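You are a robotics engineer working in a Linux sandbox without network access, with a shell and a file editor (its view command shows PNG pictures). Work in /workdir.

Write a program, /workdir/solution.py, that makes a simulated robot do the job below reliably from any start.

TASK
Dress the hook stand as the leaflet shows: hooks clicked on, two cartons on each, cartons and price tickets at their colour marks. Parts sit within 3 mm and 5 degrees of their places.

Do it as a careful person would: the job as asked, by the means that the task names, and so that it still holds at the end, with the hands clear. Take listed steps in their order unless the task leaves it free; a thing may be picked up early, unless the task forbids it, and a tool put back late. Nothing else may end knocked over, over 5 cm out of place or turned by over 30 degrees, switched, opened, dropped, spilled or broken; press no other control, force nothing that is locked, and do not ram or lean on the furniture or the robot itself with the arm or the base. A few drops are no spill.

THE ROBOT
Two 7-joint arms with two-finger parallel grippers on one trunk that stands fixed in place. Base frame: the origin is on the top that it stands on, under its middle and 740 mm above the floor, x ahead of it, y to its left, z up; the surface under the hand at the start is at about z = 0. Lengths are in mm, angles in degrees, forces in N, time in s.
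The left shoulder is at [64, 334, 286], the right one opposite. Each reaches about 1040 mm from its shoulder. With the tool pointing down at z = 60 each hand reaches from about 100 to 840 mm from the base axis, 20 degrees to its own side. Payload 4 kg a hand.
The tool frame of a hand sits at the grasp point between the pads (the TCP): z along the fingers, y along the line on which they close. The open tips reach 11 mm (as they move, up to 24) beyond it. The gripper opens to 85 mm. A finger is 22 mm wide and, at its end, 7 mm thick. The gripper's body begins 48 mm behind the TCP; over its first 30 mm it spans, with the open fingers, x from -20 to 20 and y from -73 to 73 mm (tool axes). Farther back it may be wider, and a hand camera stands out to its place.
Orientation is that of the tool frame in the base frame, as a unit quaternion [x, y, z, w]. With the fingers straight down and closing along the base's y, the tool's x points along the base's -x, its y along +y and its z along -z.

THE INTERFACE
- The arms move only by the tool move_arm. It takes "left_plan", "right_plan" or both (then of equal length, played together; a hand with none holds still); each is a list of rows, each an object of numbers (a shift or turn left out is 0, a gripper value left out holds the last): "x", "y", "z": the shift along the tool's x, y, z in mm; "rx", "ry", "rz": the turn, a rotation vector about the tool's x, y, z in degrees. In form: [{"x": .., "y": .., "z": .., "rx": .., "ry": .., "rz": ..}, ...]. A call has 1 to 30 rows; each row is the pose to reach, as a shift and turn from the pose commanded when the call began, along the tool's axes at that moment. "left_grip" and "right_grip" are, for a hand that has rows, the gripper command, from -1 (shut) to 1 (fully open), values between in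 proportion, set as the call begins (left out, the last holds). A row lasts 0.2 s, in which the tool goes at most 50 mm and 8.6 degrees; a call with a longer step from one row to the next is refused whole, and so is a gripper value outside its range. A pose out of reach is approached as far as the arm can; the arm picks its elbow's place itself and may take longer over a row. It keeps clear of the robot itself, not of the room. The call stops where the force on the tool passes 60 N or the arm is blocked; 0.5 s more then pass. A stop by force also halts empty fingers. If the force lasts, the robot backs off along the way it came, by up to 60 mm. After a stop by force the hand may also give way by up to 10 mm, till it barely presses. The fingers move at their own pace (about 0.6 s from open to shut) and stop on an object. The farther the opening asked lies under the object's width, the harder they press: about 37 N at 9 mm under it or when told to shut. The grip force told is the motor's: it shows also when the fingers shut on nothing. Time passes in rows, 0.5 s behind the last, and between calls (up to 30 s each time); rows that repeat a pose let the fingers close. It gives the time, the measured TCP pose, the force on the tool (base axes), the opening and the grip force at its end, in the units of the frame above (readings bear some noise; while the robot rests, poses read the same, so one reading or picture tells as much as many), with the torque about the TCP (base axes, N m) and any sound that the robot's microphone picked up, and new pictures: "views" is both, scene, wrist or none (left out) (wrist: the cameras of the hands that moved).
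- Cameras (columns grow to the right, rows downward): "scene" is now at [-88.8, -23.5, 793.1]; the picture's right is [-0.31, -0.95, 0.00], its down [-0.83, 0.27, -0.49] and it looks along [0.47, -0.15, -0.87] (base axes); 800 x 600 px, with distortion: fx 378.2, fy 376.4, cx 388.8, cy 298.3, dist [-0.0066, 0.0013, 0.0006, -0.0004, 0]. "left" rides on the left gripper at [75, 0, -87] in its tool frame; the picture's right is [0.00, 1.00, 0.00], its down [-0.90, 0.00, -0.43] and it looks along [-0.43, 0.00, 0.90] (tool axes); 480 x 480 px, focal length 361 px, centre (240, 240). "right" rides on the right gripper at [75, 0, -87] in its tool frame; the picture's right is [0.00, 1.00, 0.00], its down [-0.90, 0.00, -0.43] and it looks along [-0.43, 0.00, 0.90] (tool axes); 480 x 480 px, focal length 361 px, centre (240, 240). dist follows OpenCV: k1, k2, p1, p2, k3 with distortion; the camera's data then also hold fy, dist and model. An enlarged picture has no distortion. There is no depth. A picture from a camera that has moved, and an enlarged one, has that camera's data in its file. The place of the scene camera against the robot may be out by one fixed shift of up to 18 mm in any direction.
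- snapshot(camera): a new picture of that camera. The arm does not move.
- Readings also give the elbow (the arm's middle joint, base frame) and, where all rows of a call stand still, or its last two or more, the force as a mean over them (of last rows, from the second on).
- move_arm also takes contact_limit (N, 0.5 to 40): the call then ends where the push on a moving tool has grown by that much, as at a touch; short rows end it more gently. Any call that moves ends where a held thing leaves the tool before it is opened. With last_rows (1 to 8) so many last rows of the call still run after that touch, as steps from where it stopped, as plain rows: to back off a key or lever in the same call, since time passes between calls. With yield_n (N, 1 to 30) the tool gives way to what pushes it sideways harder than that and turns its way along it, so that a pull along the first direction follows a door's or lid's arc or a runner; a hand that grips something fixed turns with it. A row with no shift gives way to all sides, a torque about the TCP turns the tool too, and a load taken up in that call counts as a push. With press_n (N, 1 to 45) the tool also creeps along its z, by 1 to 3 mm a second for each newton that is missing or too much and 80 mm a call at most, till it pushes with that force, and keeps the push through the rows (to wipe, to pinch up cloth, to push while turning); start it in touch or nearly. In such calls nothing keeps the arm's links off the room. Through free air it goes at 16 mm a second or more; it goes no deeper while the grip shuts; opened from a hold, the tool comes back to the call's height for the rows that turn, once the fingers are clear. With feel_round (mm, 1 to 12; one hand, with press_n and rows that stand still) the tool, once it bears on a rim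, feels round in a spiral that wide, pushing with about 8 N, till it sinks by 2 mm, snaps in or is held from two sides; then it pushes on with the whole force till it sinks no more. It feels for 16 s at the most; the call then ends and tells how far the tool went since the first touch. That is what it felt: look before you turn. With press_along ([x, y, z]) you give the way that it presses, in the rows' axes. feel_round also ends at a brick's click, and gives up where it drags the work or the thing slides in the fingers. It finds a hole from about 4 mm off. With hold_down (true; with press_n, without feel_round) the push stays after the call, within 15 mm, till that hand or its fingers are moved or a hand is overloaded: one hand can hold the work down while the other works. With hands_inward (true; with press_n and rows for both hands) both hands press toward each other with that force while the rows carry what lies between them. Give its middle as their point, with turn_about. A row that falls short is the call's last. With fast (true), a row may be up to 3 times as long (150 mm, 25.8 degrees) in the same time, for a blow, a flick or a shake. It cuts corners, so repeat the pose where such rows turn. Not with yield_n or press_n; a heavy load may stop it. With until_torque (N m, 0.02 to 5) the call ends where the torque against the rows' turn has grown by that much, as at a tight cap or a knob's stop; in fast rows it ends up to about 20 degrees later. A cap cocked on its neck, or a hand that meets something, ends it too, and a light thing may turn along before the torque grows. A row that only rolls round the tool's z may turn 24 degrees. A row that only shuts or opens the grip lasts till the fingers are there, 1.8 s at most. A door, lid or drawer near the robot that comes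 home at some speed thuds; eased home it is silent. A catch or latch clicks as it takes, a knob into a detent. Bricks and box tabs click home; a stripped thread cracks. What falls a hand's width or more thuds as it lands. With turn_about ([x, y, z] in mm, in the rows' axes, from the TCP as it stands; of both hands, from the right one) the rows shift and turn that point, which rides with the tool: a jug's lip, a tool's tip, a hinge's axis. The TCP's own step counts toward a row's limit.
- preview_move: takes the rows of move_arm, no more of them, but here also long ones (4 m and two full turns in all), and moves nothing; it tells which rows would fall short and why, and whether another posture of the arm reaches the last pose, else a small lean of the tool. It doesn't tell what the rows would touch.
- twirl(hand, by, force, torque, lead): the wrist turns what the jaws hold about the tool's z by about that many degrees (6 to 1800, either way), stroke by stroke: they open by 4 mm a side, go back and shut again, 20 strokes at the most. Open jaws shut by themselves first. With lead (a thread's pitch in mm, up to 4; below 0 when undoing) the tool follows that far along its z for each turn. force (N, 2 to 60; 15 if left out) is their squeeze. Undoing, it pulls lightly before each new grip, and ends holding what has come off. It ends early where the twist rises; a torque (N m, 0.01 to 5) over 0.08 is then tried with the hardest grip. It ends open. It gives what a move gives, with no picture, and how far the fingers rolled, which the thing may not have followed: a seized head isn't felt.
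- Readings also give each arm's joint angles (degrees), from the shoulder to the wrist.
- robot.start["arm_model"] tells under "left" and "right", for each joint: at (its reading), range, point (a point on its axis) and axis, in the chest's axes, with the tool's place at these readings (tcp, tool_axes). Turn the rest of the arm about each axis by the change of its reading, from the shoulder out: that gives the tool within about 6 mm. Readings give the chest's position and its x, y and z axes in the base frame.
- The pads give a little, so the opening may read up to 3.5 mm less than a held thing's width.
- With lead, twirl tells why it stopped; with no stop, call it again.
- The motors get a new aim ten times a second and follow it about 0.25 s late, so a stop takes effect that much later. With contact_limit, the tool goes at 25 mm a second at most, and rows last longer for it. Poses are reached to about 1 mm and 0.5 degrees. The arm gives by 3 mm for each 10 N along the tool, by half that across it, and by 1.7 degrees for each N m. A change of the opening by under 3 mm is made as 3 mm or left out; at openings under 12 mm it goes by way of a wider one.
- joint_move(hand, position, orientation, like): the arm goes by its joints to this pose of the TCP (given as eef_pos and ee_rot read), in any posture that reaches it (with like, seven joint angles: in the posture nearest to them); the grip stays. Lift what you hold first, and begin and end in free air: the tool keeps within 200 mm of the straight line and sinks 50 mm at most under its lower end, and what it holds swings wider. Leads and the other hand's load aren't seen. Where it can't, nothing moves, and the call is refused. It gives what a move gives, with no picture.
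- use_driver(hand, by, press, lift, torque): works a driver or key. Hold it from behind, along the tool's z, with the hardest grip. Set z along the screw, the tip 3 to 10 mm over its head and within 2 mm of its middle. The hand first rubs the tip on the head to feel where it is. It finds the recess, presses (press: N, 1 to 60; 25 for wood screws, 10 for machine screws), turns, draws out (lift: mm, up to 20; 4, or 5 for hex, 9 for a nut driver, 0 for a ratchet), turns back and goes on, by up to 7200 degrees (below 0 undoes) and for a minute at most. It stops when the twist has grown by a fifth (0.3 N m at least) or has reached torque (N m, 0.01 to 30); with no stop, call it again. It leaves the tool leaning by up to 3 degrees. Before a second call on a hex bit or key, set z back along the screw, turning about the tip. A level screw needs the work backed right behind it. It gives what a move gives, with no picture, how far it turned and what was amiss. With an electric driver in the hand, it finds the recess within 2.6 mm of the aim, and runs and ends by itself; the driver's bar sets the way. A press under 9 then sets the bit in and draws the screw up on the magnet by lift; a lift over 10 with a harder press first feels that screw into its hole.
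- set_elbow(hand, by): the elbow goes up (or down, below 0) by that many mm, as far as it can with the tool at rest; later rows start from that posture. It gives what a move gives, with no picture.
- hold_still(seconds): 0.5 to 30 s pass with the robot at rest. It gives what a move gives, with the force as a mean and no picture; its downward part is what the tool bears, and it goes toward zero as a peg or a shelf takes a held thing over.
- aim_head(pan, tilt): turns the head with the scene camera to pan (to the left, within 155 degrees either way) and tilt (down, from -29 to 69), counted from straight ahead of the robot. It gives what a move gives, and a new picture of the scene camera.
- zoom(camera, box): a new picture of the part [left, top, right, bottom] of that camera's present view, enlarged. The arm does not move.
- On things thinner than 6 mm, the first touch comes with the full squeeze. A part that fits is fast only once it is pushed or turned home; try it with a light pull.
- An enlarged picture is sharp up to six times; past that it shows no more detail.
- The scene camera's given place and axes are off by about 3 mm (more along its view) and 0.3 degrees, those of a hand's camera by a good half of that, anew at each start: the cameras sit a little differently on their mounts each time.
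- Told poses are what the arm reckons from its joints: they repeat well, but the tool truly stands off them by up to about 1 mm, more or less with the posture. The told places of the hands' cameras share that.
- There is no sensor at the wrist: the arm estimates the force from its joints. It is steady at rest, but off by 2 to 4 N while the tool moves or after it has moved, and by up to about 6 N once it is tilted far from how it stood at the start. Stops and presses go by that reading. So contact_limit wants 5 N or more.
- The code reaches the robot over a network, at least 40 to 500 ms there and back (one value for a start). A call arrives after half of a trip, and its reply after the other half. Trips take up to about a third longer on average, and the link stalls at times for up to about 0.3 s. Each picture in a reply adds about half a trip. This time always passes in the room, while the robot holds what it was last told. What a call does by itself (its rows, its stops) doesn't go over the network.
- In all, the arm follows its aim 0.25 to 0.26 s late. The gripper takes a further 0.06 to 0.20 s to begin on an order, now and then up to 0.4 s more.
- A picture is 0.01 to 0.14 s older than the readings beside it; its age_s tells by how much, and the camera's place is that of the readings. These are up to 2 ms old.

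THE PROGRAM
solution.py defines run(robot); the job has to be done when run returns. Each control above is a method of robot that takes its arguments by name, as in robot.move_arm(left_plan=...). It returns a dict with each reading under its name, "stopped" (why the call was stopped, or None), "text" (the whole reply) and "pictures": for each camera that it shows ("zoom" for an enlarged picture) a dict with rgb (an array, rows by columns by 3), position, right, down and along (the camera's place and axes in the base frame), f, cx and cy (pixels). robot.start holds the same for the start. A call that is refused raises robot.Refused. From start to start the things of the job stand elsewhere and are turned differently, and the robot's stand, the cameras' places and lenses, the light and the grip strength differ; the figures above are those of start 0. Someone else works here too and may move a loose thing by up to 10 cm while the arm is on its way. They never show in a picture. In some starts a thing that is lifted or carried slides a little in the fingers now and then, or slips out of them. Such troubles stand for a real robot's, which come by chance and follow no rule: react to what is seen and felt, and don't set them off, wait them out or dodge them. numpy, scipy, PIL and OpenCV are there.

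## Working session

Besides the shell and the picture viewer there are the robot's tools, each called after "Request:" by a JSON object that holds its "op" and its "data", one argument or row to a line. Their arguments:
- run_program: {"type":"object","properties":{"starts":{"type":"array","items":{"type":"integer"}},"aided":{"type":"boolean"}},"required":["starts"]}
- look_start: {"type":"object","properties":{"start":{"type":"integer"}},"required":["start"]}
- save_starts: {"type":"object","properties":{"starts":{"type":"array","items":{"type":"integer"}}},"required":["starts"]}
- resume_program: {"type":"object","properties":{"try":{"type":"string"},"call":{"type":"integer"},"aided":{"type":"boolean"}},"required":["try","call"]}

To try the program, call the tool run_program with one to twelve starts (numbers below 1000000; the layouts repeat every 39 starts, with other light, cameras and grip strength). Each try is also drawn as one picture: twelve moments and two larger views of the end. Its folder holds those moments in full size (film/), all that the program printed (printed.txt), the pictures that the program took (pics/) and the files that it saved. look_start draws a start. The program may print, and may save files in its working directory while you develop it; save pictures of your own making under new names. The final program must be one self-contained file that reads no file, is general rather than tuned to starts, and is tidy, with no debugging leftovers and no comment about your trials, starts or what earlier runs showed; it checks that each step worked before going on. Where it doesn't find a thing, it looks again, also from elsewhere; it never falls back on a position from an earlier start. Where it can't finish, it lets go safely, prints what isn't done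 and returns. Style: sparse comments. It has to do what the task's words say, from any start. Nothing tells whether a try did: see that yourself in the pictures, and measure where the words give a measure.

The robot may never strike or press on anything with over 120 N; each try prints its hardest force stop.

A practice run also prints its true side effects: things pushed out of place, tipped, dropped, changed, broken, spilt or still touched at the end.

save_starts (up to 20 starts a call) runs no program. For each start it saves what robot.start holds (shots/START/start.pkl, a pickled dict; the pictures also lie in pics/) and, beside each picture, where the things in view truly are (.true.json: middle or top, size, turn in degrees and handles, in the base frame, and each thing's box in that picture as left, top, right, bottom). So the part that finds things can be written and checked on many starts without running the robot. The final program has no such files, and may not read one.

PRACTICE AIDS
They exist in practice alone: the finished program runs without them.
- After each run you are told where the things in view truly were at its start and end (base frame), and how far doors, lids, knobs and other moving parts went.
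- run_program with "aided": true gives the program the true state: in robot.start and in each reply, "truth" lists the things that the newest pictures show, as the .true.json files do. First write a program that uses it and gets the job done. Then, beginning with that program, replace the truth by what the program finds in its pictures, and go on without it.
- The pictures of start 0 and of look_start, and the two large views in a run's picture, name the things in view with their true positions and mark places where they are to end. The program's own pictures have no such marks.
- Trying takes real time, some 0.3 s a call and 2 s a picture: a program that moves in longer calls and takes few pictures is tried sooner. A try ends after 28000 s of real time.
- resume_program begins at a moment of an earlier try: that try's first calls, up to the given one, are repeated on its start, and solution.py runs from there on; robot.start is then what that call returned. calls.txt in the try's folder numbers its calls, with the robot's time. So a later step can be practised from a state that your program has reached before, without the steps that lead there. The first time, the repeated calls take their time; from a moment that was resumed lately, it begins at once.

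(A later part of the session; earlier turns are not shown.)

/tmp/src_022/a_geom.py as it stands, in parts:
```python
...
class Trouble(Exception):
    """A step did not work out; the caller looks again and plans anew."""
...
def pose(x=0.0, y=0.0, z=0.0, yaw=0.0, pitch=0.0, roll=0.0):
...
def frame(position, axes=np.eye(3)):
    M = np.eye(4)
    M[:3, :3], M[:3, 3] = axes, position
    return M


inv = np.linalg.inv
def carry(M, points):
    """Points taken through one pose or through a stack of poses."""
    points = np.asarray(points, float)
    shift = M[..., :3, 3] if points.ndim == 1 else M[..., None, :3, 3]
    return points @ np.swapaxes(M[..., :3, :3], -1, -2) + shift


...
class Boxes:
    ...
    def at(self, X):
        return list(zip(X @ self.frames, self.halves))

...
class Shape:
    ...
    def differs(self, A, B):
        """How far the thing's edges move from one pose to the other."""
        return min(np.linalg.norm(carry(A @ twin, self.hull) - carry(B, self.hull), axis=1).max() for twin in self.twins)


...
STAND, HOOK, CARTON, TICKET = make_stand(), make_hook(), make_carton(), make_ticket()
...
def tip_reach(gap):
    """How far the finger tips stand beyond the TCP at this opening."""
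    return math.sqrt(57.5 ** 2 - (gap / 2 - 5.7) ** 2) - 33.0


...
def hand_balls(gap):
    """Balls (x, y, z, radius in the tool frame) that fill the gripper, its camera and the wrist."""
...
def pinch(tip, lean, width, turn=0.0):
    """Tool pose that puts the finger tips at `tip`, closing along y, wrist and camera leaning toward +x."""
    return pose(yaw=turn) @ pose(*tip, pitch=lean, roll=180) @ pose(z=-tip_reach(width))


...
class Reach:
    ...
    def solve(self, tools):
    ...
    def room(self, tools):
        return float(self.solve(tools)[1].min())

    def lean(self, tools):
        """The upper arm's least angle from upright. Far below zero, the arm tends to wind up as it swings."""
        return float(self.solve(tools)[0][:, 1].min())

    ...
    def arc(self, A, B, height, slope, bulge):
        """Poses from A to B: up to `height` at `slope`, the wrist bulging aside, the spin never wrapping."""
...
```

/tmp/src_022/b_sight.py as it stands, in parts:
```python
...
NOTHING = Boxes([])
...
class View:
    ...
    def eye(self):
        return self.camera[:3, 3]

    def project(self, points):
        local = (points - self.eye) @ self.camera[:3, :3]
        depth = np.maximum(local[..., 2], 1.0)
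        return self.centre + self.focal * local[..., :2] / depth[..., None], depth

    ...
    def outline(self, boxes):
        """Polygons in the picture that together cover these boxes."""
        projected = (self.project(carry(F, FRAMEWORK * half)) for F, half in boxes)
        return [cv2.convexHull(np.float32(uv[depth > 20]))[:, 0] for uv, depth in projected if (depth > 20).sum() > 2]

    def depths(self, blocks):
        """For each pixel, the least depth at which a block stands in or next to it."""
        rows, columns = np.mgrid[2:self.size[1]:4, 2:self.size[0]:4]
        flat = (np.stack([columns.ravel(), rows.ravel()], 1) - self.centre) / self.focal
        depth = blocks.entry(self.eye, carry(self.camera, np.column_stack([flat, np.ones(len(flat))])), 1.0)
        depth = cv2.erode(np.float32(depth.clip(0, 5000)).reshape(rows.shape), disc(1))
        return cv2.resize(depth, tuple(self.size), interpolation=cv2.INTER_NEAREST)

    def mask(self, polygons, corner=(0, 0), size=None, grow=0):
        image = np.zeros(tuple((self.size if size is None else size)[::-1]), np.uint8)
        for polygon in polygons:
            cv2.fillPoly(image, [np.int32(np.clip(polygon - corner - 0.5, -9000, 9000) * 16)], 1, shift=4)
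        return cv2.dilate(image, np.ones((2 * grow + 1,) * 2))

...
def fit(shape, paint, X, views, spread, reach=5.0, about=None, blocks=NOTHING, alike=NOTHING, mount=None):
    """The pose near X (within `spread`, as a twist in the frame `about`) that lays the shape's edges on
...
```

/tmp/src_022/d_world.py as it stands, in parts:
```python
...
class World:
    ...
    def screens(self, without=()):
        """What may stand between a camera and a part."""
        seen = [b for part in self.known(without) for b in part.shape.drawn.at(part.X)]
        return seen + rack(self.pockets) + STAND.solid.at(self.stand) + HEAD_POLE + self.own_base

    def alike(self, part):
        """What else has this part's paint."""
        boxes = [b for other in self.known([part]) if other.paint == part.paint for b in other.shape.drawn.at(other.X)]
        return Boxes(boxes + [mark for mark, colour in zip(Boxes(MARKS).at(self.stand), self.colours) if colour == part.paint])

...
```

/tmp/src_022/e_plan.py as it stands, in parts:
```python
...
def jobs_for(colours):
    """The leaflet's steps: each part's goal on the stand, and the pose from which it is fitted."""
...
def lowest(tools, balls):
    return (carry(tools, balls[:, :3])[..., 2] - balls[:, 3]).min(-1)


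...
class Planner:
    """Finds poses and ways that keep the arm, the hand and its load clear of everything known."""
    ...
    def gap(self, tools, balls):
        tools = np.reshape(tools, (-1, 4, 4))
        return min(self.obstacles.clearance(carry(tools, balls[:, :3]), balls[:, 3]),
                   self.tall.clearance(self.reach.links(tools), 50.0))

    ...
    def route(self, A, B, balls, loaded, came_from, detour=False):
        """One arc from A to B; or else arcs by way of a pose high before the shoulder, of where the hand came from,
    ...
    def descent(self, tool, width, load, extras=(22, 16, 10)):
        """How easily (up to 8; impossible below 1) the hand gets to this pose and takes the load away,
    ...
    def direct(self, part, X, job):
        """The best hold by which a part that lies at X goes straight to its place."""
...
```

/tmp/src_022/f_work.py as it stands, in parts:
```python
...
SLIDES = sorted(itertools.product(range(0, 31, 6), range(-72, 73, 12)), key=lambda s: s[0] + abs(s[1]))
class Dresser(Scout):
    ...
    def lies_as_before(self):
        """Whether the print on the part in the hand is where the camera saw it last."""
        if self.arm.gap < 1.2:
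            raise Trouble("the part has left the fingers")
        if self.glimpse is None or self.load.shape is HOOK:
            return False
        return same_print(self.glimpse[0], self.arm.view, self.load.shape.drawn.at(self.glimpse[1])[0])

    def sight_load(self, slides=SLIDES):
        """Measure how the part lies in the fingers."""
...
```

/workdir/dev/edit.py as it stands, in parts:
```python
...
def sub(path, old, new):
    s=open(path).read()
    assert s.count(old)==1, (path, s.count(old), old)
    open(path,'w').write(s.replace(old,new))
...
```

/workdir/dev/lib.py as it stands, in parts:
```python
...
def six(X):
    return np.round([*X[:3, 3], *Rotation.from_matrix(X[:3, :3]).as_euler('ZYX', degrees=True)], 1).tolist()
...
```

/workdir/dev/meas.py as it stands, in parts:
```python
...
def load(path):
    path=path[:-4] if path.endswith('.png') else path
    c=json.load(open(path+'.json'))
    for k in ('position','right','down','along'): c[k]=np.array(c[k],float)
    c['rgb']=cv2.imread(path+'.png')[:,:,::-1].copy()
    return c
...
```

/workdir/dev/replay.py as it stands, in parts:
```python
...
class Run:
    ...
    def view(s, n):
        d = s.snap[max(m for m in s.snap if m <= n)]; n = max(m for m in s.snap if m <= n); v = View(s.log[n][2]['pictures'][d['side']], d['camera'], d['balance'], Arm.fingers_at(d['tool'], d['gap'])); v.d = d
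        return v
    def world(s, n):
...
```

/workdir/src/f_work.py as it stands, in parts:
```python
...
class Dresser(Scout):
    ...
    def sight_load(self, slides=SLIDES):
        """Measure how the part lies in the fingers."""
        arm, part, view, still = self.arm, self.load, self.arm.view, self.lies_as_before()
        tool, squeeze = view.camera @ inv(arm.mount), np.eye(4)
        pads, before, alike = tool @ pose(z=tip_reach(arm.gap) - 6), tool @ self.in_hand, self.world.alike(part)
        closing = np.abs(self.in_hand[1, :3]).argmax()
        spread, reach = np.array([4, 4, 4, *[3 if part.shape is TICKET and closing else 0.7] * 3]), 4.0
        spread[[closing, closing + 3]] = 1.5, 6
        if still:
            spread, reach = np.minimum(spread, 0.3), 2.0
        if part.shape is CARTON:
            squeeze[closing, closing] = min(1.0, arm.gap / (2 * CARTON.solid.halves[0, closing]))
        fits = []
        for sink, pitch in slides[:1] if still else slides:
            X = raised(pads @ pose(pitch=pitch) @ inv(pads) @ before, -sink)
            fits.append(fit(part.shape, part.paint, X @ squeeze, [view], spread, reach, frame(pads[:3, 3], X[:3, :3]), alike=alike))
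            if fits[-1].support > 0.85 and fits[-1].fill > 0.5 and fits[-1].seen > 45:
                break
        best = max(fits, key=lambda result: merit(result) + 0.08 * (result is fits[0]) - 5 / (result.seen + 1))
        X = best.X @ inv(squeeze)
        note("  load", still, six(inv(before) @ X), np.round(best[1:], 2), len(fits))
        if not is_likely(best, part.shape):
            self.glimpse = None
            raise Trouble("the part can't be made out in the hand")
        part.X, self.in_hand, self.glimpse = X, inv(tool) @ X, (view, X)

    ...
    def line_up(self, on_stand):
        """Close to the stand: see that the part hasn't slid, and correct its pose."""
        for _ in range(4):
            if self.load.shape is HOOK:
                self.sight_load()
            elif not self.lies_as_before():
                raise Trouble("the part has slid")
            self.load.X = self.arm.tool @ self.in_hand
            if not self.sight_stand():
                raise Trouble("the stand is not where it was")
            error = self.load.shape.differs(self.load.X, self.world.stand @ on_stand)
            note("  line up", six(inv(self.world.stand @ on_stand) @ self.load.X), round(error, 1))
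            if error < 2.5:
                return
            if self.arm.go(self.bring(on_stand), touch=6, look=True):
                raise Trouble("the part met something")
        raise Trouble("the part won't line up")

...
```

```bash
cd /workdir; cat src/a_geom.py
```

```text
"""Dress the hook stand in the leaflet's order: hooks, back cartons, front cartons, tickets.

Lengths are in mm and angles in degrees; poses are 4 x 4 matrices in the base frame.
"""
import contextlib
import copy
import functools
import itertools
import math
from collections import Counter, namedtuple

import cv2
import numpy as np
from scipy import ndimage
from scipy.spatial.transform import Rotation


class Trouble(Exception):
    """A step did not work out; the caller looks again and plans anew."""


class OutOfReach(Trouble):
    """The arm would not get along these rows, and hasn't begun them."""


# ---------------------------------------------------------------- geometry

def pose(x=0.0, y=0.0, z=0.0, yaw=0.0, pitch=0.0, roll=0.0):
    a, b, c = math.radians(yaw), math.radians(pitch), math.radians(roll)
    ca, sa, cb, sb, cc, sc = math.cos(a), math.sin(a), math.cos(b), math.sin(b), math.cos(c), math.sin(c)
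    return np.array([[ca * cb, ca * sb * sc - sa * cc, ca * sb * cc + sa * sc, x],
                     [sa * cb, sa * sb * sc + ca * cc, sa * sb * cc - ca * sc, y],
                     [-sb, cb * sc, cb * cc, z],
                     [0.0, 0.0, 0.0, 1.0]])


def frame(position, axes=np.eye(3)):
    M = np.eye(4)
    M[:3, :3], M[:3, 3] = axes, position
    return M


inv = np.linalg.inv


def carry(M, points):
    """Points taken through one pose or through a stack of poses."""
    points = np.asarray(points, float)
    shift = M[..., :3, 3] if points.ndim == 1 else M[..., None, :3, 3]
    return points @ np.swapaxes(M[..., :3, :3], -1, -2) + shift


def unit(v):
    return v / (np.linalg.norm(v, axis=-1, keepdims=True) + 1e-9)


def moved(M, shift):
    return frame(M[:3, 3] + shift, M[:3, :3])


def raised(M, dz):
    return moved(M, (0.0, 0.0, dz))


def heading(M):
    return math.degrees(math.atan2(M[1, 0], M[0, 0]))


def level(X, z):
    return pose(*X[:2, 3], z, heading(X))


def apart(A, B, at=(0.0, 0.0, 0.0)):
    """Distance (of the point `at`) and angle between two poses."""
    cosine = (np.trace(A[:3, :3].T @ B[:3, :3]) - 1) / 2
    return np.linalg.norm(carry(A, at) - carry(B, at)), math.degrees(math.acos(np.clip(cosine, -1, 1)))


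def between(A, B, s):
    turn = Rotation.from_matrix(A[:3, :3].T @ B[:3, :3]).as_rotvec()
    return frame(A[:3, 3] + s * (B[:3, 3] - A[:3, 3]), A[:3, :3] @ Rotation.from_rotvec(s * turn).as_matrix())


def line(A, B, step, turn=8.0):
    """Poses from A (left out) to B."""
    distance, angle = apart(A, B)
    n = max(1, math.ceil(distance / step), math.ceil(angle / turn))
    return [between(A, B, i / n) for i in range(1, n + 1)]


def box(xs, ys, zs, place=np.eye(4)):
    span = np.array([xs, ys, zs], float)
    return place @ frame(span.mean(1)), np.abs(span[:, 1] - span[:, 0]) / 2


ZENITH = np.array([0.0, 0.0, 1e7])


class Boxes:
    def __init__(self, boxes):
        boxes = list(boxes)
        self.frames = np.array([b[0] for b in boxes]).reshape(-1, 4, 4)
        self.halves = np.array([b[1] for b in boxes]).reshape(-1, 3)

    def __iter__(self):
        return zip(self.frames, self.halves)

    def at(self, X):
        return list(zip(X @ self.frames, self.halves))

    def local(self, points, pick=slice(None)):
        F = self.frames[pick]
        return (points[None] - F[:, None, :3, 3]) @ F[:, :3, :3]

    def clearance(self, centres, radii):
        """Smallest gap between any of these balls and any box."""
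        radii = np.broadcast_to(radii, centres.shape[:-1]).ravel()
        centres = centres.reshape(-1, 3)
        extent = (np.abs(self.frames[:, :3, :3]) @ self.halves[..., None])[..., 0]
        middle, gap = self.frames[:, :3, 3], 60.0
        low, high = (centres - radii[:, None]).min(0) - gap, (centres + radii[:, None]).max(0) + gap
        near = np.all((middle + extent > low) & (middle - extent < high), axis=1)
        if not near.any():
            return gap
        out = np.abs(self.local(centres, near)) - self.halves[near, None]
        distance = np.linalg.norm(np.maximum(out, 0), axis=2) + np.minimum(out.max(2), 0)
        return min(gap, float((distance - radii).min()))

    def entry(self, eye, points, grow=0.0):
        """Where each sight line, counted from 0 at the eye to 1 at its point, first meets a box."""
        if not len(self.frames) or not len(points):
            return np.full(len(points), np.inf)
        start = self.local(eye[None])
        way = self.local(points) - start
        way[np.abs(way) < 1e-9] = 1e-9
        half = self.halves[:, None] + grow
        a, b = (-half - start) / way, (half - start) / way
        enter, leave = np.minimum(a, b).max(2), np.maximum(a, b).min(2)
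        return np.where((enter < leave) & (leave > 0), enter, np.inf).min(0)

    def crossed(self, eye, points, until=1.0, grow=0.0):
        return self.entry(eye, points, grow) < until

    def heights(self, points):
        """How high the boxes stand over these spots."""
        return ZENITH[2] * (1 - self.entry(ZENITH, points * (1, 1, 0)))


# ---------------------------------------------------------------- the things

class Shape:
    """Boxes that bound a thing, and points along the edges by which a camera knows it."""

    def __init__(self, solid, drawn, middle, bevels=(), wire=None, step=3.0, rests=(), two_faced=False):
        self.solid, self.drawn = Boxes(solid), Boxes(drawn)
        self.middle = np.array(middle, float)
        self.twins = [pose(), pose(yaw=180)] if two_faced else [pose()]
        rows, inner = [], []
        for (F, half), bevel in itertools.zip_longest(self.drawn, bevels, fillvalue=0.0):
            ticks = [np.linspace(-0.75, 0.75, 2 + int(h / step / 2)) * h if h > 4 else [0] for h in half]
            inner += list(carry(F, list(itertools.product(*ticks))))
            for a in np.flatnonzero(half > 0.7 * step):
                b, c = (a + 1) % 3, (a + 2) % 3
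                n = max(2, round(2 * (half[a] - 1) / step))
                for sb, sc, t in itertools.product((-1, 1), (-1, 1), (np.arange(n) + 0.5) / n * 2 - 1):
                    p = np.zeros(3)
                    p[[a, b, c]] = t * (half[a] - 1), sb * half[b], sc * half[c]
                    rows.append([*carry(F, p), *F[:3, a], *(sb * F[:3, b]), *(sc * F[:3, c]), bevel, 0])
        if wire is not None:
            for (p, q), side in itertools.product(zip(wire, wire[1:]), (-1, 1)):
                rows.append([*((p + q) / 2), *unit(q - p), *np.zeros(6), WIRE, side])
        rows = np.array(rows)
        self.points, self.along, self.face_a, self.face_b = np.split(rows[:, :12], 4, axis=1)
        self.radius, self.side = rows[:, 12], rows[:, 13]
        self.hull, self.inner = self.points[::max(1, len(rows) // 70)], np.array(inner)
        self.rests = [self.laid(turn) for turn in rests]

    def laid(self, turn):
        """The thing so turned and lying on z = 0, its middle over the origin."""
        lowest = (carry(turn, self.points)[:, 2] - WIRE * np.abs(self.side)).min()
        x, y, _ = carry(turn, self.middle)
        return moved(turn, (-x, -y, -lowest))

    def is_level(self, X):
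        return any(rest[2, :3] @ X[2, :3] > 0.998 for rest in self.rests)

    def differs(self, A, B):
        """How far the thing's edges move from one pose to the other."""
        return min(np.linalg.norm(carry(A @ twin, self.hull) - carry(B, self.hull), axis=1).max() for twin in self.twins)


# Stand: origin on the table under the middle of the rail, x to its front.
STATIONS = (-129.0, -43.0, 43.0, 129.0)
PLATE, RAIL_TOP, HOOK_SEAT = 12.0, 175.0, 151.0
SLOT_X, SLOT_TOP = 118.0, 21.7
MARKS = [box((84, 100), (y - 27, y + 27), (PLATE - 1, PLATE + 0.05)) for y in STATIONS]
CARTON_X = (27.3, 55.3)
# Hook: origin under the middle of the clip, x along the loop.
WIRE, WIRE_SLOPE, HOOK_TIP = 2.0, 5.0, 85.0
LOOP = pose(7.15, 0, 2.0, pitch=-WIRE_SLOPE)
# Carton and ticket: origin under their middle, x through their faces.
EYE_LOW, EYE_TOP = 78.0, 89.0
COLOURS = ("red", "green", "blue", "yellow")


def make_stand():
    body = [box((-35, 135), (-190, 190), (1.2, PLATE)), box((-4, 4), (-172, 172), (HOOK_SEAT - 0.3, RAIL_TOP - 1.7))]
    body += [box((-8, 8), (172 * s, 188 * s), (PLATE, 178)) for s in (-1, 1)]
    body += [box((SLOT_X - 6, SLOT_X + 6), (y - 30.2, y + 30.2), (PLATE, SLOT_TOP)) for y in STATIONS]
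    body += [box((-2.5, 2.5), (-172, 172), (RAIL_TOP - 3, RAIL_TOP - 0.3))]
    ribs = [box((-4, 4), (y + 15.8 * s, y + 21.8 * s), (RAIL_TOP - 2, RAIL_TOP + 5)) for y in STATIONS for s in (-1, 1)]
    return Shape(body + ribs, body + MARKS, (60, 0, 60), bevels=(3, 0, 2, 2), step=5.0)


def make_hook():
    clip = [box((4.15 * s, 7.15 * s), (-15, 15), (0, 24)) for s in (-1, 1)] + [box((-7.15, 7.15), (-15, 15), (24, 28))]
    side = np.linspace(1, 68, 23)
    bend = np.radians(np.linspace(-90, 90, 9)[1:-1])
    wire = [(s, -8, 0) for s in side] + [(68 + 8 * math.cos(a), 8 * math.sin(a), 0) for a in bend]
    wire += [(s, 8, 0) for s in side[::-1]]
    loop = [box((0, 74), (6 * s, 10 * s), (-2, 2), LOOP) for s in (-1, 1)] + [box((73, 78), (-8, 8), (-2, 2), LOOP)]
    rests = [pose(pitch=WIRE_SLOPE), pose(pitch=-90), pose(pitch=4, roll=90), pose(pitch=4, roll=-90),
             pose(roll=180), pose(pitch=13, roll=180)]
    return Shape(clip + loop, clip, (30, 0, 10), bevels=(0, 0, 1), wire=carry(LOOP, wire), rests=rests)


def make_carton():
    body, tab = box((-11, 11), (-27, 27), (0, 68)), (-0.7, 0.7)
    rim = [box(tab, (-23, 23), (68, EYE_LOW)), box(tab, (-23, 23), (EYE_TOP, 97))]
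    rim += [box(tab, (14 * s, 23 * s), (EYE_LOW - 1, EYE_TOP + 1)) for s in (-1, 1)]
    return Shape([body, box(tab, (-23, 23), (68, 97))], [body] + rim, (0, 0, 45),
                 rests=[pose(), pose(pitch=-90), pose(roll=90)], two_faced=True)


def make_ticket():
    card = [box((-1.5, 1.5), (-25, 25), (0, 38))]
    return Shape(card, card, (0, 0, 19), step=2.0, rests=[pose(), pose(pitch=-90)], two_faced=True)


STAND, HOOK, CARTON, TICKET = make_stand(), make_hook(), make_carton(), make_ticket()
RACK_FLOOR, RACK_TOP = 8.0, 17.0
TABLE = box((-3000, 3000), (-3000, 3000), (-100, 0))
POCKET = Boxes([box((-6, 6), (-30, 30), (0, RACK_TOP)), box((-20, 20), (-33, 33), (0, RACK_FLOOR - 1))])


# ---------------------------------------------------------------- the hand

FULL_GAP = 85.0
CAMERA = frame((75, 0, -87), np.array([[0, 1, 0], [-0.9023, 0, -0.4311], [-0.4311, 0, 0.9023]]).T)
CAMERA_SQUINT = 25.54
HIGH = 420.0


def tip_reach(gap):
    """How far the finger tips stand beyond the TCP at this opening."""
    return math.sqrt(57.5 ** 2 - (gap / 2 - 5.7) ** 2) - 33.0


@functools.lru_cache(maxsize=64)
def hand_balls(gap):
    """Balls (x, y, z, radius in the tool frame) that fill the gripper, its camera and the wrist."""
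    g, t = gap / 2, tip_reach(gap)
    knuckle = np.array([np.interp(gap, (0, 34, 58, 85), (56, 61, 62.5, 62)),
                        np.interp(gap, (0, 34, 58, 85), (-61, -70, -77, -87))])
    heel, outer, root = np.array([g + 7.5, t - 43]), np.array([g + 25.5, t - 50]), np.array([13.0, -78.0])
    finger = [(x, g + 3.6, t - 3.5 - z, 3.6) for x in (-7.5, -2.5, 2.5, 7.5) for z in range(0, 31, 6)]
    finger += [(x, g + 8, t - z, 5.5) for x in (-3, 3) for z in (10, 18, 26, 34)]
    for a, b, n, xs in ((heel, outer, 2, (-7, 7)), (outer, knuckle, 6, (-7, 7)), (heel, root, 5, (-13, 0, 13))):
        finger += [(x, *(a + (b - a) * s), 7.0) for x in xs for s in np.linspace(0, 1, n + 1)[:n + (b is knuckle)]]
    finger += [(0, 10, -63, 15), (0, 23, -80, 20), (0, 48, -80, 9), (56, 11, -149, 17), (56, 33, -149, 17)]
    body = [(0, 0, -z, 40) for z in (120, 150, 185, 220)] + [(0, 0, -z, 48) for z in (265, 309)]
    body += [(-42, 0, -92, 19), (-42, 0, -112, 19), (81, 0, -100, 21), (48, 0, -118, 9), (62, 0, -112, 9)]
    finger = np.array(finger)
    return np.vstack([finger, finger * (1, -1, 1, 1), body])


def pinch(tip, lean, width, turn=0.0):
    """Tool pose that puts the finger tips at `tip`, closing along y, wrist and camera leaning toward +x."""
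    return pose(yaw=turn) @ pose(*tip, pitch=lean, roll=180) @ pose(z=-tip_reach(width))


def looking(target, distance, side, slant):
    """Tool pose whose camera sees the target from the heading `side`, `slant` away from straight above."""
    R = pose(yaw=side, pitch=slant - CAMERA_SQUINT, roll=180)
    return moved(R, np.array(target, float) - carry(R @ CAMERA, (0, 0, distance)))


class Reach:
    """The arm with its elbow up: joint angles, room to the joint limits and where the links lie."""

    def __init__(self, model, chest):
        points = np.array(model["point"]) + chest
        self.shoulder = np.array([points[0, 0], points[0, 1], points[1, 2]])
        self.upper = np.linalg.norm(points[3] - points[1])
        self.fore = np.linalg.norm(points[5] - points[3])
        self.hand = np.linalg.norm(np.array(model["tcp"]) + chest - points[5])
        self.sense = np.sign(model["axis"][0][2])
        self.home = pose(self.shoulder[0] + 360, self.shoulder[1], HIGH, roll=180)

    def wrist(self, tools):
        return tools[..., :3, 3] - self.hand * tools[..., :3, 2]

    def solve(self, tools):
        tools = np.reshape(tools, (-1, 4, 4))
        w = self.wrist(tools) - self.shoulder
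        out, d = np.hypot(w[:, 0], w[:, 1]), np.linalg.norm(w, axis=1)
        swing = np.arctan2(w[:, 1], w[:, 0])
        bend = np.arccos(np.clip((d ** 2 - self.upper ** 2 - self.fore ** 2) / (2 * self.upper * self.fore), -1, 1))
        lift = np.arctan2(out, w[:, 2]) - np.arctan2(self.fore * np.sin(bend), self.upper + self.fore * np.cos(bend))
        forearm = Rotation.from_euler("ZY", np.stack([swing, lift + bend], 1)).as_matrix()
        Q = np.swapaxes(forearm, 1, 2) @ tools[:, :3, :3]
        twist, nod = np.arctan2(Q[:, 1, 2], Q[:, 0, 2]), np.arccos(np.clip(Q[:, 2, 2], -1, 1))
        spin = np.arctan2(-Q[:, 2, 1], Q[:, 2, 0])
        s = self.sense
        q = np.degrees(np.stack([s * swing, lift, 0 * lift, bend, -s * twist, nod, -s * spin], 1))
        room = np.min([150 - np.abs(q[:, 0]), q[:, 1] + 30, (q[:, 3] - 18) / 2, (143 - q[:, 3]) * 2.5,
                       110 - np.abs(q[:, 4]), q[:, 5] - 14, (112 - q[:, 5]) * 1.5, (166 - np.abs(q[:, 6])) / 2,
                       (out - 120) / 4], axis=0)
        elbow = self.shoulder + self.upper * np.stack(
            [np.sin(lift) * np.cos(swing), np.sin(lift) * np.sin(swing), np.cos(lift)], 1)
        return q, room, elbow

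    def room(self, tools):
        return float(self.solve(tools)[1].min())

    def lean(self, tools):
        """The upper arm's least angle from upright. Far below zero, the arm tends to wind up as it swings."""
        return float(self.solve(tools)[0][:, 1].min())

    def links(self, tools):
        elbow = self.solve(tools)[2][:, None]
        wrist = self.wrist(np.reshape(tools, (-1, 4, 4)))[:, None]
        s = np.linspace(0, 1, 5)[None, :, None]
        return np.concatenate([wrist + (elbow - wrist) * s, elbow + (self.shoulder - elbow) * s[:, 1:3]], axis=1)

    def split(self, tool):
        """The tool's turn as tilt and spin against the direction in which the arm points."""
        w = self.wrist(tool) - self.shoulder
        R = (pose(yaw=math.degrees(math.atan2(w[1], w[0])), roll=180)[:3, :3]).T @ tool[:3, :3]
        axis = np.cross((0, 0, 1), R[:, 2])
        tilt = unit(axis) * math.atan2(np.linalg.norm(axis), R[2, 2])
        rest = Rotation.from_rotvec(tilt).as_matrix().T @ R
        return np.append(tilt, math.atan2(rest[1, 0], rest[0, 0]))

    def arc(self, A, B, height, slope, bulge):
        """Poses from A to B: up to `height` at `slope`, the wrist bulging aside, the spin never wrapping."""
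        a, b = self.wrist(A)[:2], self.wrist(B)[:2]
        from_turn, to_turn = self.split(A), self.split(B)
        length = np.linalg.norm(b - a)
        run = max(length, np.linalg.norm((B - A)[:2, 3]), 30.0)
        n = math.ceil(max(run / 25, np.degrees(np.linalg.norm(to_turn - from_turn)) / 8, 3))
        s = np.linspace(0, 1, n + 1)
        aside = unit(np.array([a[1] - b[1], b[0] - a[0]]))
        xy = a + np.outer(s, b - a) + np.outer(bulge * np.sin(np.pi * s), aside)
        turn = from_turn + np.outer(s, to_turn - from_turn)
        out = xy - self.shoulder[:2]
        R = (Rotation.from_euler("ZX", np.stack([np.arctan2(out[:, 1], out[:, 0]), 0 * s + np.pi], 1))
             * Rotation.from_rotvec(turn[:, :3]) * Rotation.from_rotvec(np.outer(turn[:, 3], (0, 0, 1)))).as_matrix()
        z = np.minimum(height, np.minimum(A[2, 3] + slope * (run * s + 5), B[2, 3] + slope * (run * (1 - s) + 5)))
        z = np.maximum(z, A[2, 3] + s * (B[2, 3] - A[2, 3]))
        way = [frame((*(p + self.hand * r[:2, 2]), h), r) for p, r, h in zip(xy, R, z)]
        return np.array([M for P, Q in zip([A] + way, way + [B]) for M in line(P, Q, 30, 12)])
```

```bash
cd /workdir; cat dev/lib.py | head -60; cat > /tmp/sp.py <<'EOF'
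import sys; sys.path.insert(0,'/workdir/dev')
from replay import *
r=Run('022_start16')
print([k for k in sorted(r.snap) if 286<=k<=345])
def same(old,new,shape,X,blocks):
    boxes=shape.drawn.at(X)
    inside=cv2.erode(old.mask(old.outline(boxes)),np.ones((9,9)))>0
    depth=old.project(carry(X,shape.hull))[1].max()
    inside&=(old.depths(blocks[0])>depth)&(new.depths(blocks[1])>depth)&(old.fingers==0)
    a, b = (np.log(view.rgb.mean(2) + 10) for view in (old, new))
    a, b = (cv2.GaussianBlur(image, (0, 0), 1) - cv2.GaussianBlur(image, (0, 0), 4) for image in (a, b))
    likeness = {shift: np.corrcoef(a[inside], np.roll(b, shift, (0, 1))[inside])[0, 1]
                for shift in itertools.product((0, -1, 1, -3, 3), repeat=2)}
    return inside.sum(), max(likeness, key=likeness.get), round(likeness[0,0],2)
for a,b in [(289,291),(289,292),(297,299),(304,306),(332,333),(332,334),(339,340),(339,341),(276,278)]:
    a=max(m for m in r.snap if m<=a+ (a>320 or a==276))
    va,vb=r.view(a),r.view(b); Wa,Wb=r.world(a),r.world(b)
    ih=vb.d['in_hand']; Xa=va.d['tool']@ih; X=vb.d['tool']@ih
    p=Wb.load
    print(a,b,same(va,vb,CARTON,Xa,[Boxes(W.screens([W.load])) for W in (Wa,Wb)]))
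    sq=np.eye(4); sq[1,1]=53.3/54
    pads=vb.d['tool']@pose(z=tip_reach(53.3)-6)
    for blocks in (NOTHING,Boxes(Wb.screens([p]))):
        f=fit(CARTON,p.paint,X@sq,[vb],(4,1.5,4,.7,6,.7),4.0,frame(pads[:3,3],X[:3,:3]),blocks=blocks,alike=Wb.alike(p))
        print('    ',six(inv(X)@f.X@inv(sq)),np.round(f[1:],2))
EOF
python3 /tmp/sp.py
```

```text
"""Loads the program's parts into one namespace, and saved pictures / truth."""
import glob, json, pickle, sys, os
import numpy as np, cv2
def source():
    return '\n\n'.join(open(f).read() for f in sorted(glob.glob('/workdir/src/*.py')))
for _f in sorted(glob.glob('/workdir/src/*.py')):
    exec(compile(open(_f).read(), _f, 'exec'), globals())
def picture(path):
    path = path[:-4] if path.endswith('.png') else path
    c = json.load(open(path + '.json'))
    for k in ('position', 'right', 'down', 'along'): c[k] = np.array(c[k], float)
    c['rgb'] = cv2.imread(path + '.png')[:, :, ::-1].copy()
    return c
def start(n): return pickle.load(open(f'/workdir/shots/{n}/start.pkl', 'rb'))
NAMES = {'plaster': 'red', 'floss': 'green', 'bud': 'blue', 'hair tie': 'yellow'}
def truth_pose(t):
    c = t['centre']
    if 'hook' in t['name'] and 'stand' not in t['name']:
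        return 'hook', 'metal', pose(c[0], c[1], 0.6, t['yaw'] - 90) @ pose(-40, 0, 0, pitch=5)
    for k in ('carton', 'ticket'):
        if t['name'].endswith(k):
            return k, NAMES[t['name'][:-len(k) - 1]], pose(c[0], c[1], t['foot_top_z'][0], t['yaw'] - 90)
    if 'hook stand' in t['name']:
        return 'stand', 'dark', pose(c[0], c[1], 0, t['yaw'] - 90) @ pose(-50)
    return t['name'], None, pose(*c, t['yaw'])
def truth(n):
    seen = {}
    for f in glob.glob(f'/workdir/shots/{n}/pics/*.true.json'):
        for t in json.load(open(f))['things']: seen[(t['name'], tuple(t['centre']))] = t
    return [truth_pose(t) for t in seen.values()]
def draw(view, items, k=2, rot=False, blocks=None):
    """items: (shape, X, bgr)"""
    im = cv2.resize(np.clip(view.rgb[:, :, ::-1], 0, 255).astype(np.uint8), None, fx=k, fy=k, interpolation=cv2.INTER_CUBIC)
    for shape, X, col in items:
        e = view.edges(shape, X, 'metal', 1, blocks or NOTHING)
        if e is None: continue
        for (u, v), o in zip(view.project(e[0])[0] * k, e[5]):
            cv2.circle(im, (int((u - .5) * 16), int((v - .5) * 16)), 14 if o else 8, col, -1, cv2.LINE_AA, 4)
    return im[::-1, ::-1].copy() if rot else im
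def classes(view):
    col = dict(table=(120, 160, 180), metal=(255, 255, 255), red=(0, 0, 255), green=(0, 200, 0), blue=(255, 80, 0), yellow=(0, 230, 255))
    return np.clip(sum(view.paint(k)[..., None] * np.array(c) for k, c in col.items()), 0, 255).astype(np.uint8)
def grid(ims, cols, path='/tmp/m.png'):
    h, w = max(i.shape[0] for i in ims), max(i.shape[1] for i in ims)
    ims = [np.pad(i, ((0, h - i.shape[0]), (0, w - i.shape[1]), (0, 0))) for i in ims]
    while len(ims) % cols: ims.append(ims[0] * 0)
    cv2.imwrite(path, np.vstack([np.hstack(ims[i:i + cols]) for i in range(0, len(ims), cols)]))
def six(X):
    return np.round([*X[:3, 3], *Rotation.from_matrix(X[:3, :3]).as_euler('ZYX', degrees=True)], 1).tolist()
np.set_printoptions(suppress=True, linewidth=200)
def replies(run):
    out = []
    with open(f'/workdir/runs/{run}/replies.pkl', 'rb') as f:
        while True:
            try: name, args, r = pickle.load(f)
            except EOFError: return out
            for p in (r.get('pictures') or {}).values(): p['rgb'] = cv2.imdecode(p['rgb'], 1)
            out.append((name, args, r))
class Fake:
    class Refused(Exception): pass
[287, 289, 291, 292, 297, 298, 299, 304, 305, 306, 313, 319, 324, 328, 332, 333, 334, 339, 340, 341, 344]
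289 291 (np.int64(14471), (0, 0), np.float64(0.71))
     [-0.1, 0.1, -0.2, 0.0, 0.1, 0.0] [ 0.92 38.    0.89]
     [-0.1, 0.1, -0.2, 0.0, 0.1, 0.0] [ 0.92 38.    0.89]
289 292 (np.int64(12688), (0, 0), np.float64(0.26))
     [-3.7, -0.0, -0.6, 0.0, 2.7, 0.0] [ 0.64 42.    0.67]
     [-1.6, -0.1, -0.1, -0.0, 1.1, -0.0] [ 0.78 37.    0.68]
297 299 (np.int64(12677), (0, 0), np.float64(0.27))
     [-3.7, 0.1, -0.6, 0.0, 2.6, 0.1] [ 0.74 42.    0.67]
     [-1.4, -0.0, -0.1, -0.0, 1.0, 0.0] [ 0.89 36.    0.66]
304 306 (np.int64(12690), (0, 3), np.float64(0.21))
     [-3.5, -0.1, -0.4, 0.0, 2.5, -0.0] [ 0.66 41.    0.67]
     [-1.5, -0.1, 0.1, -0.1, 1.1, -0.0] [ 0.83 36.    0.68]
333 333 (np.int64(28231), (0, 0), np.float64(1.0))
     [0.0, 0.0, 0.0, -0.1, -0.1, 0.0] [ 0.89 85.    1.  ]
     [0.0, 0.0, 0.0, -0.1, -0.1, 0.0] [ 0.89 85.    1.  ]
333 334 (np.int64(6634), (-3, 0), np.float64(0.06))
     [2.6, 0.3, -0.6, -0.1, -3.7, 0.4] [  0.66 105.     0.98]
     [2.6, 0.3, -0.6, -0.1, -3.7, 0.4] [  0.66 105.     0.98]
340 340 (np.int64(28973), (0, 0), np.float64(1.0))
     [0.2, -0.1, 0.0, -0.0, -0.2, -0.1] [ 0.92 87.    1.  ]
     [0.2, -0.1, 0.0, -0.0, -0.2, -0.1] [ 0.92 87.    1.  ]
340 341 (np.int64(5769), (0, 0), np.float64(0.99))
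     [0.1, -0.1, -0.0, -0.0, 0.0, -0.1] [  0.87 102.     0.97]
     [0.1, -0.1, -0.0, -0.0, 0.0, -0.1] [  0.87 102.     0.97]
277 278 (np.int64(6879), (0, 0), np.float64(0.98))
     [-0.3, 0.1, -0.2, -0.0, 0.2, 0.0] [  0.83 101.     0.91]
     [-0.3, 0.1, -0.2, -0.0, 0.2, 0.0] [  0.83 101.     0.91]
```

```bash
cd /workdir; cat dev/edit.py; python3 - <<'EOF'
import sys; sys.path.insert(0,'dev')
from edit import *
sub(A,'''def pinch(tip, lean, width, turn=0.0):
    """Tool pose that puts the finger tips at `tip`, closing along y, wrist and camera leaning toward +x."""
    return pose(yaw=turn) @ pose(*tip, pitch=lean, roll=180) @ pose(z=-tip_reach(width))


''','')
sub(F,'''        pads, before, alike = tool @ pose(z=tip_reach(arm.gap) - 6), tool @ self.in_hand, self.world.alike(part)
''','''        pads, before = tool @ pose(z=tip_reach(arm.gap) - 6), tool @ self.in_hand
        round_it = {"blocks": Boxes(self.world.screens([part])), "alike": self.world.alike(part)}
''')
sub(F,'''frame(pads[:3, 3], X[:3, :3]), alike=alike))''','''frame(pads[:3, 3], X[:3, :3]), **round_it))''')
sub(F,'''            elif not self.lies_as_before():
                raise Trouble("the part has slid")
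''','''            elif not self.lies_as_before():
                before = self.in_hand
                self.sight_load(SLIDES[:1])
                if self.load.shape.differs(before, self.in_hand) > 2.5:
                    raise Trouble("the part has slid")
''')
EOF
grep -n "pinch" src/*.py; awk -F'[][ ]+' '$2>=360 && $2<=400' runs/022_start2/trace.txt | cut -c1-200
```

```text
A,B,C,D,E,F=['/workdir/src/'+n+'.py' for n in ('a_geom','b_sight','c_arm','d_world','e_plan','f_work')]
def sub(path, old, new):
    s=open(path).read()
    assert s.count(old)==1, (path, s.count(old), old)
    open(path,'w').write(s.replace(old,new))
def cut(path, start, end, new):
    """replace from start up to (not including) end"""
    s=open(path).read()
    assert s.count(start)==1, (path, s.count(start), start)
    i=s.index(start); j=len(s) if end is None else s.index(end,i+len(start))
    open(path,'w').write(s[:i]+new+s[j:])
[360  635.4] travel 1 [66.9, -127.5, 133.8, 175.9, 34.7, -179.7] [0.9 0.5] [115.  22. -16. 135.  36.  56.  15.]
[360  635.4]   part [74.2, -127.9, 7.3, -4.5, -0.2, 0.0] [ 0.93 56.    0.44] 0.4
[362  641.6]   gap 50.1 43.4 [0.7 0.2]
[364  644.3]   load False [-1.0, -0.2, 0.9, -0.9, -0.2, 0.9] [ 0.99 75.    0.74] 1
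[373  655.7] travel 2 [333.1, -290.2, 242.3, 0.4, 35.1, 179.1] [3.2 0.2] [26. 28. 30. 97. -9. 94.  8.]
[373  655.7]   load True [-0.1, -0.1, -0.1, -0.0, 0.0, -0.0] [ 1.   60.    0.79] 1
[373  655.7] stand [204.6, -250.9, 0.0, 0.1, -0.0, -0.0] [  0.95 267.     1.  ] 0 47.0
[374  658.0] stand [205.2, -250.5, 0.2, -0.1, -0.0, 0.0] [  0.89 260.     1.  ] 0 31.0
[374  658.0]   line up [-1.0, -1.2, -0.2, 0.2, -0.1, -0.2] 1.7
[375  659.7]   slot -0.8 0.2 [-3.   1.   0.4]
[377  663.5] stand [205.0, -250.6, 0.1, 0.0, -0.0, -0.0] [  0.97 421.     1.  ] 0 17.0
[377  663.5]   examine green ticket [0.1, 0.5, -0.7, 0.4, -0.3, -0.1] [ 0.98 56.    0.76] 1
[377  663.5]   off [-0.   0.5 -0.7] 0.5
[377  663.5] ===== blue ticket
[377  663.5] plan fit blue [-33.4, -119.5, 7.3, 175.7, 0.1, -0.2] 19.5 [0.0, 37.5, 180.0] (60, 2) None
[377  663.5] TROUBLE there is no clear way
[378  672.1] ===== blue ticket
[378  672.1] plan fit blue [-33.4, -119.5, 7.3, 175.7, 0.1, -0.2] 19.5 [0.0, 37.5, 180.0] (60, 2) None
[378  672.1] TROUBLE there is no clear way
[379  680.8] ===== yellow ticket
[379  680.8] plan fit yellow [36.7, -125.1, 5.9, 175.5, 0.1, -0.1] 19.2 [0.0, 30.0, 180.0] (72, 2) None
[388  693.0] travel 2 [30.0, -124.8, 134.8, 175.3, 29.9, 179.8] [1.7 0.2] [111.  22. -24. 132.  33.  57.  14.]
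[388  693.0]   part [37.7, -125.0, 7.5, 175.4, 0.2, -0.1] [ 1. 56.  1.] 1.8
[390  699.0]   gap 50.1 42.9 [0.5 0.3]
[392  701.7]   load False [-2.3, -0.3, 0.4, -1.2, 1.7, 1.2] [ 1.   66.    0.83] 1
[398  709.3] travel 1 [331.1, -118.0, 243.1, 0.5, 28.0, 178.5] [2.3 0.3] [ 46.  28.  27.  91. -19.  92. -13.]
[398  709.3]   load True [0.0, 0.1, 0.2, -0.1, -0.1, -0.1] [ 0.9  61.    0.93] 1
[398  709.3] stand [204.4, -250.9, 0.1, 0.0, -0.0, 0.0] [  0.9  372.     0.95] 0 39.0
[399  711.6] stand [204.7, -250.7, 0.1, 0.0, -0.0, 0.0] [  0.93 269.     0.97] 0 21.0
[399  711.6]   line up [-0.6, -0.8, 0.1, -0.3, -0.1, 0.1] 1.2
[400  713.3]   slot -0.8 0.7 [0.1 0.3 3. ]
```

```bash
cd /workdir; cat > /tmp/rt.py <<'EOF'
import sys,time; sys.path.insert(0,'/workdir/dev')
from replay import *
r=Run('022_start2')
W=r.world(377); v=r.view(377); A=v.d['tool']
p=[p for p in W.parts if p.shape is TICKET and p.paint=='blue'][0]
job=[j for j in jobs_for(W.colours) if j.name=='blue ticket'][0]
plan=Planner(W.reach,W,(p,)).direct(p,p.X,job)
B=plan.descent.way[-1]
print(six(A),six(B),W.reach.solve(np.array([A,B]))[:2],W.top)
P=Planner(W.reach,W,()); balls=np.vstack([hand_balls(59),hand_balls(60)])
print(P.gap(A,balls),P.gap(B,balls))
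pickle.dump((A,B),open('/tmp/AB.pkl','wb'))
t=time.time()
try: print(len(P.route(A,B,balls,False,A)))
except Trouble as e: print(e)
print(time.time()-t)
for S,name in ((A,'A'),(W.reach.home,'home')):
  print(name)
  for rise,bulge,slope in itertools.product((0,70,180),(0, 60, -60, 130, -130, 220, -220),(3,)):
    way=W.reach.arc(S,B,max(S[2,3],B[2,3])+rise,slope,bulge)
    g=[P.gap(M,balls) for M in way]
    print(rise,bulge,slope,round(W.reach.room(way),1),round(W.reach.lean(way)),round(lowest(way,balls).min()),round(min(g)),np.argmin(g),len(g))
EOF
time python3 /tmp/rt.py
```

```text
[349.3, -291.6, 147.2, 0.2, 35.2, 178.8] [-41.6, -119.0, 135.6, 175.6, 37.6, 179.8] (array([[  5.54717852,  36.38407599,   0.        ,  99.15881163,  -1.90729982,  79.61766142,  -4.02194176],
       [142.26151768,  29.52598664,   0.        , 120.04954977,  21.93943641,  64.80378749,  17.80455456]]), array([40.57940581,  7.73848232])) (array([-290., -950.]), array([450., 450.]))
50.11637534312874 9.991102958668307
there is no clear way
7.262237787246704
A
0 0 3 -29.5 8 115 -54 20 34
0 60 3 -51.5 2 115 -64 16 38
0 -60 3 -6.7 13 115 -27 17 34
0 130 3 -71.9 -10 115 -71 15 46
0 -130 3 7.7 19 115 -17 22 34
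0 220 3 -62.5 -2 115 -71 26 44
0 -220 3 7.7 24 115 -74 24 34
70 0 3 -6.5 -8 115 -54 21 37
70 60 3 -21.5 -19 115 -64 18 42
70 -60 3 7.7 0 115 -27 18 37
70 130 3 -31.2 -36 115 -63 15 50
70 -130 3 7.7 8 115 -17 23 37
70 220 3 -27.4 -27 115 -67 19 46
70 -220 3 7.7 15 115 -74 25 37
180 0 3 7.7 -20 115 -39 18 43
180 60 3 -6.7 -31 115 -39 17 48
180 -60 3 7.7 -11 115 -27 21 43
180 130 3 -23.7 -43 115 -39 16 56
180 -130 3 7.7 -2 115 -17 26 43
180 220 3 -25.8 -36 115 -39 16 50
180 -220 3 7.7 6 115 -74 28 43
home
0 0 3 -5.2 -27 115 10 38 40
0 60 3 -15.6 -36 115 10 47 49
0 -60 3 -0.3 -19 115 10 35 37
0 130 3 -26.8 -42 115 -11 32 60
0 -130 3 -0.2 -9 115 -1 20 37
0 220 3 -29.2 -29 115 10 48 50
0 -220 3 -0.2 1 115 -60 24 40
70 0 3 -22.4 -25 115 10 42 44
70 60 3 -29.7 -32 115 10 50 52
70 -60 3 -18.2 -17 115 10 39 41
70 130 3 -40.4 -37 115 10 33 63
70 -130 3 -17.8 -8 115 -1 22 41
70 220 3 -29.2 -27 115 10 51 53
70 -220 3 -17.7 2 115 -60 25 43
180 0 3 -49.9 -17 115 10 48 50
180 60 3 -55.6 -23 115 10 54 56
180 -60 3 -47.0 -10 115 10 45 47
180 130 3 -66.2 -28 115 10 66 67
180 -130 3 -46.7 -2 115 3 28 47
180 220 3 -51.4 -18 115 10 55 57
180 -220 3 -47.9 2 115 -48 28 47
real	1m30.700s
user	1m30.526s
sys	0m1.226s
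```

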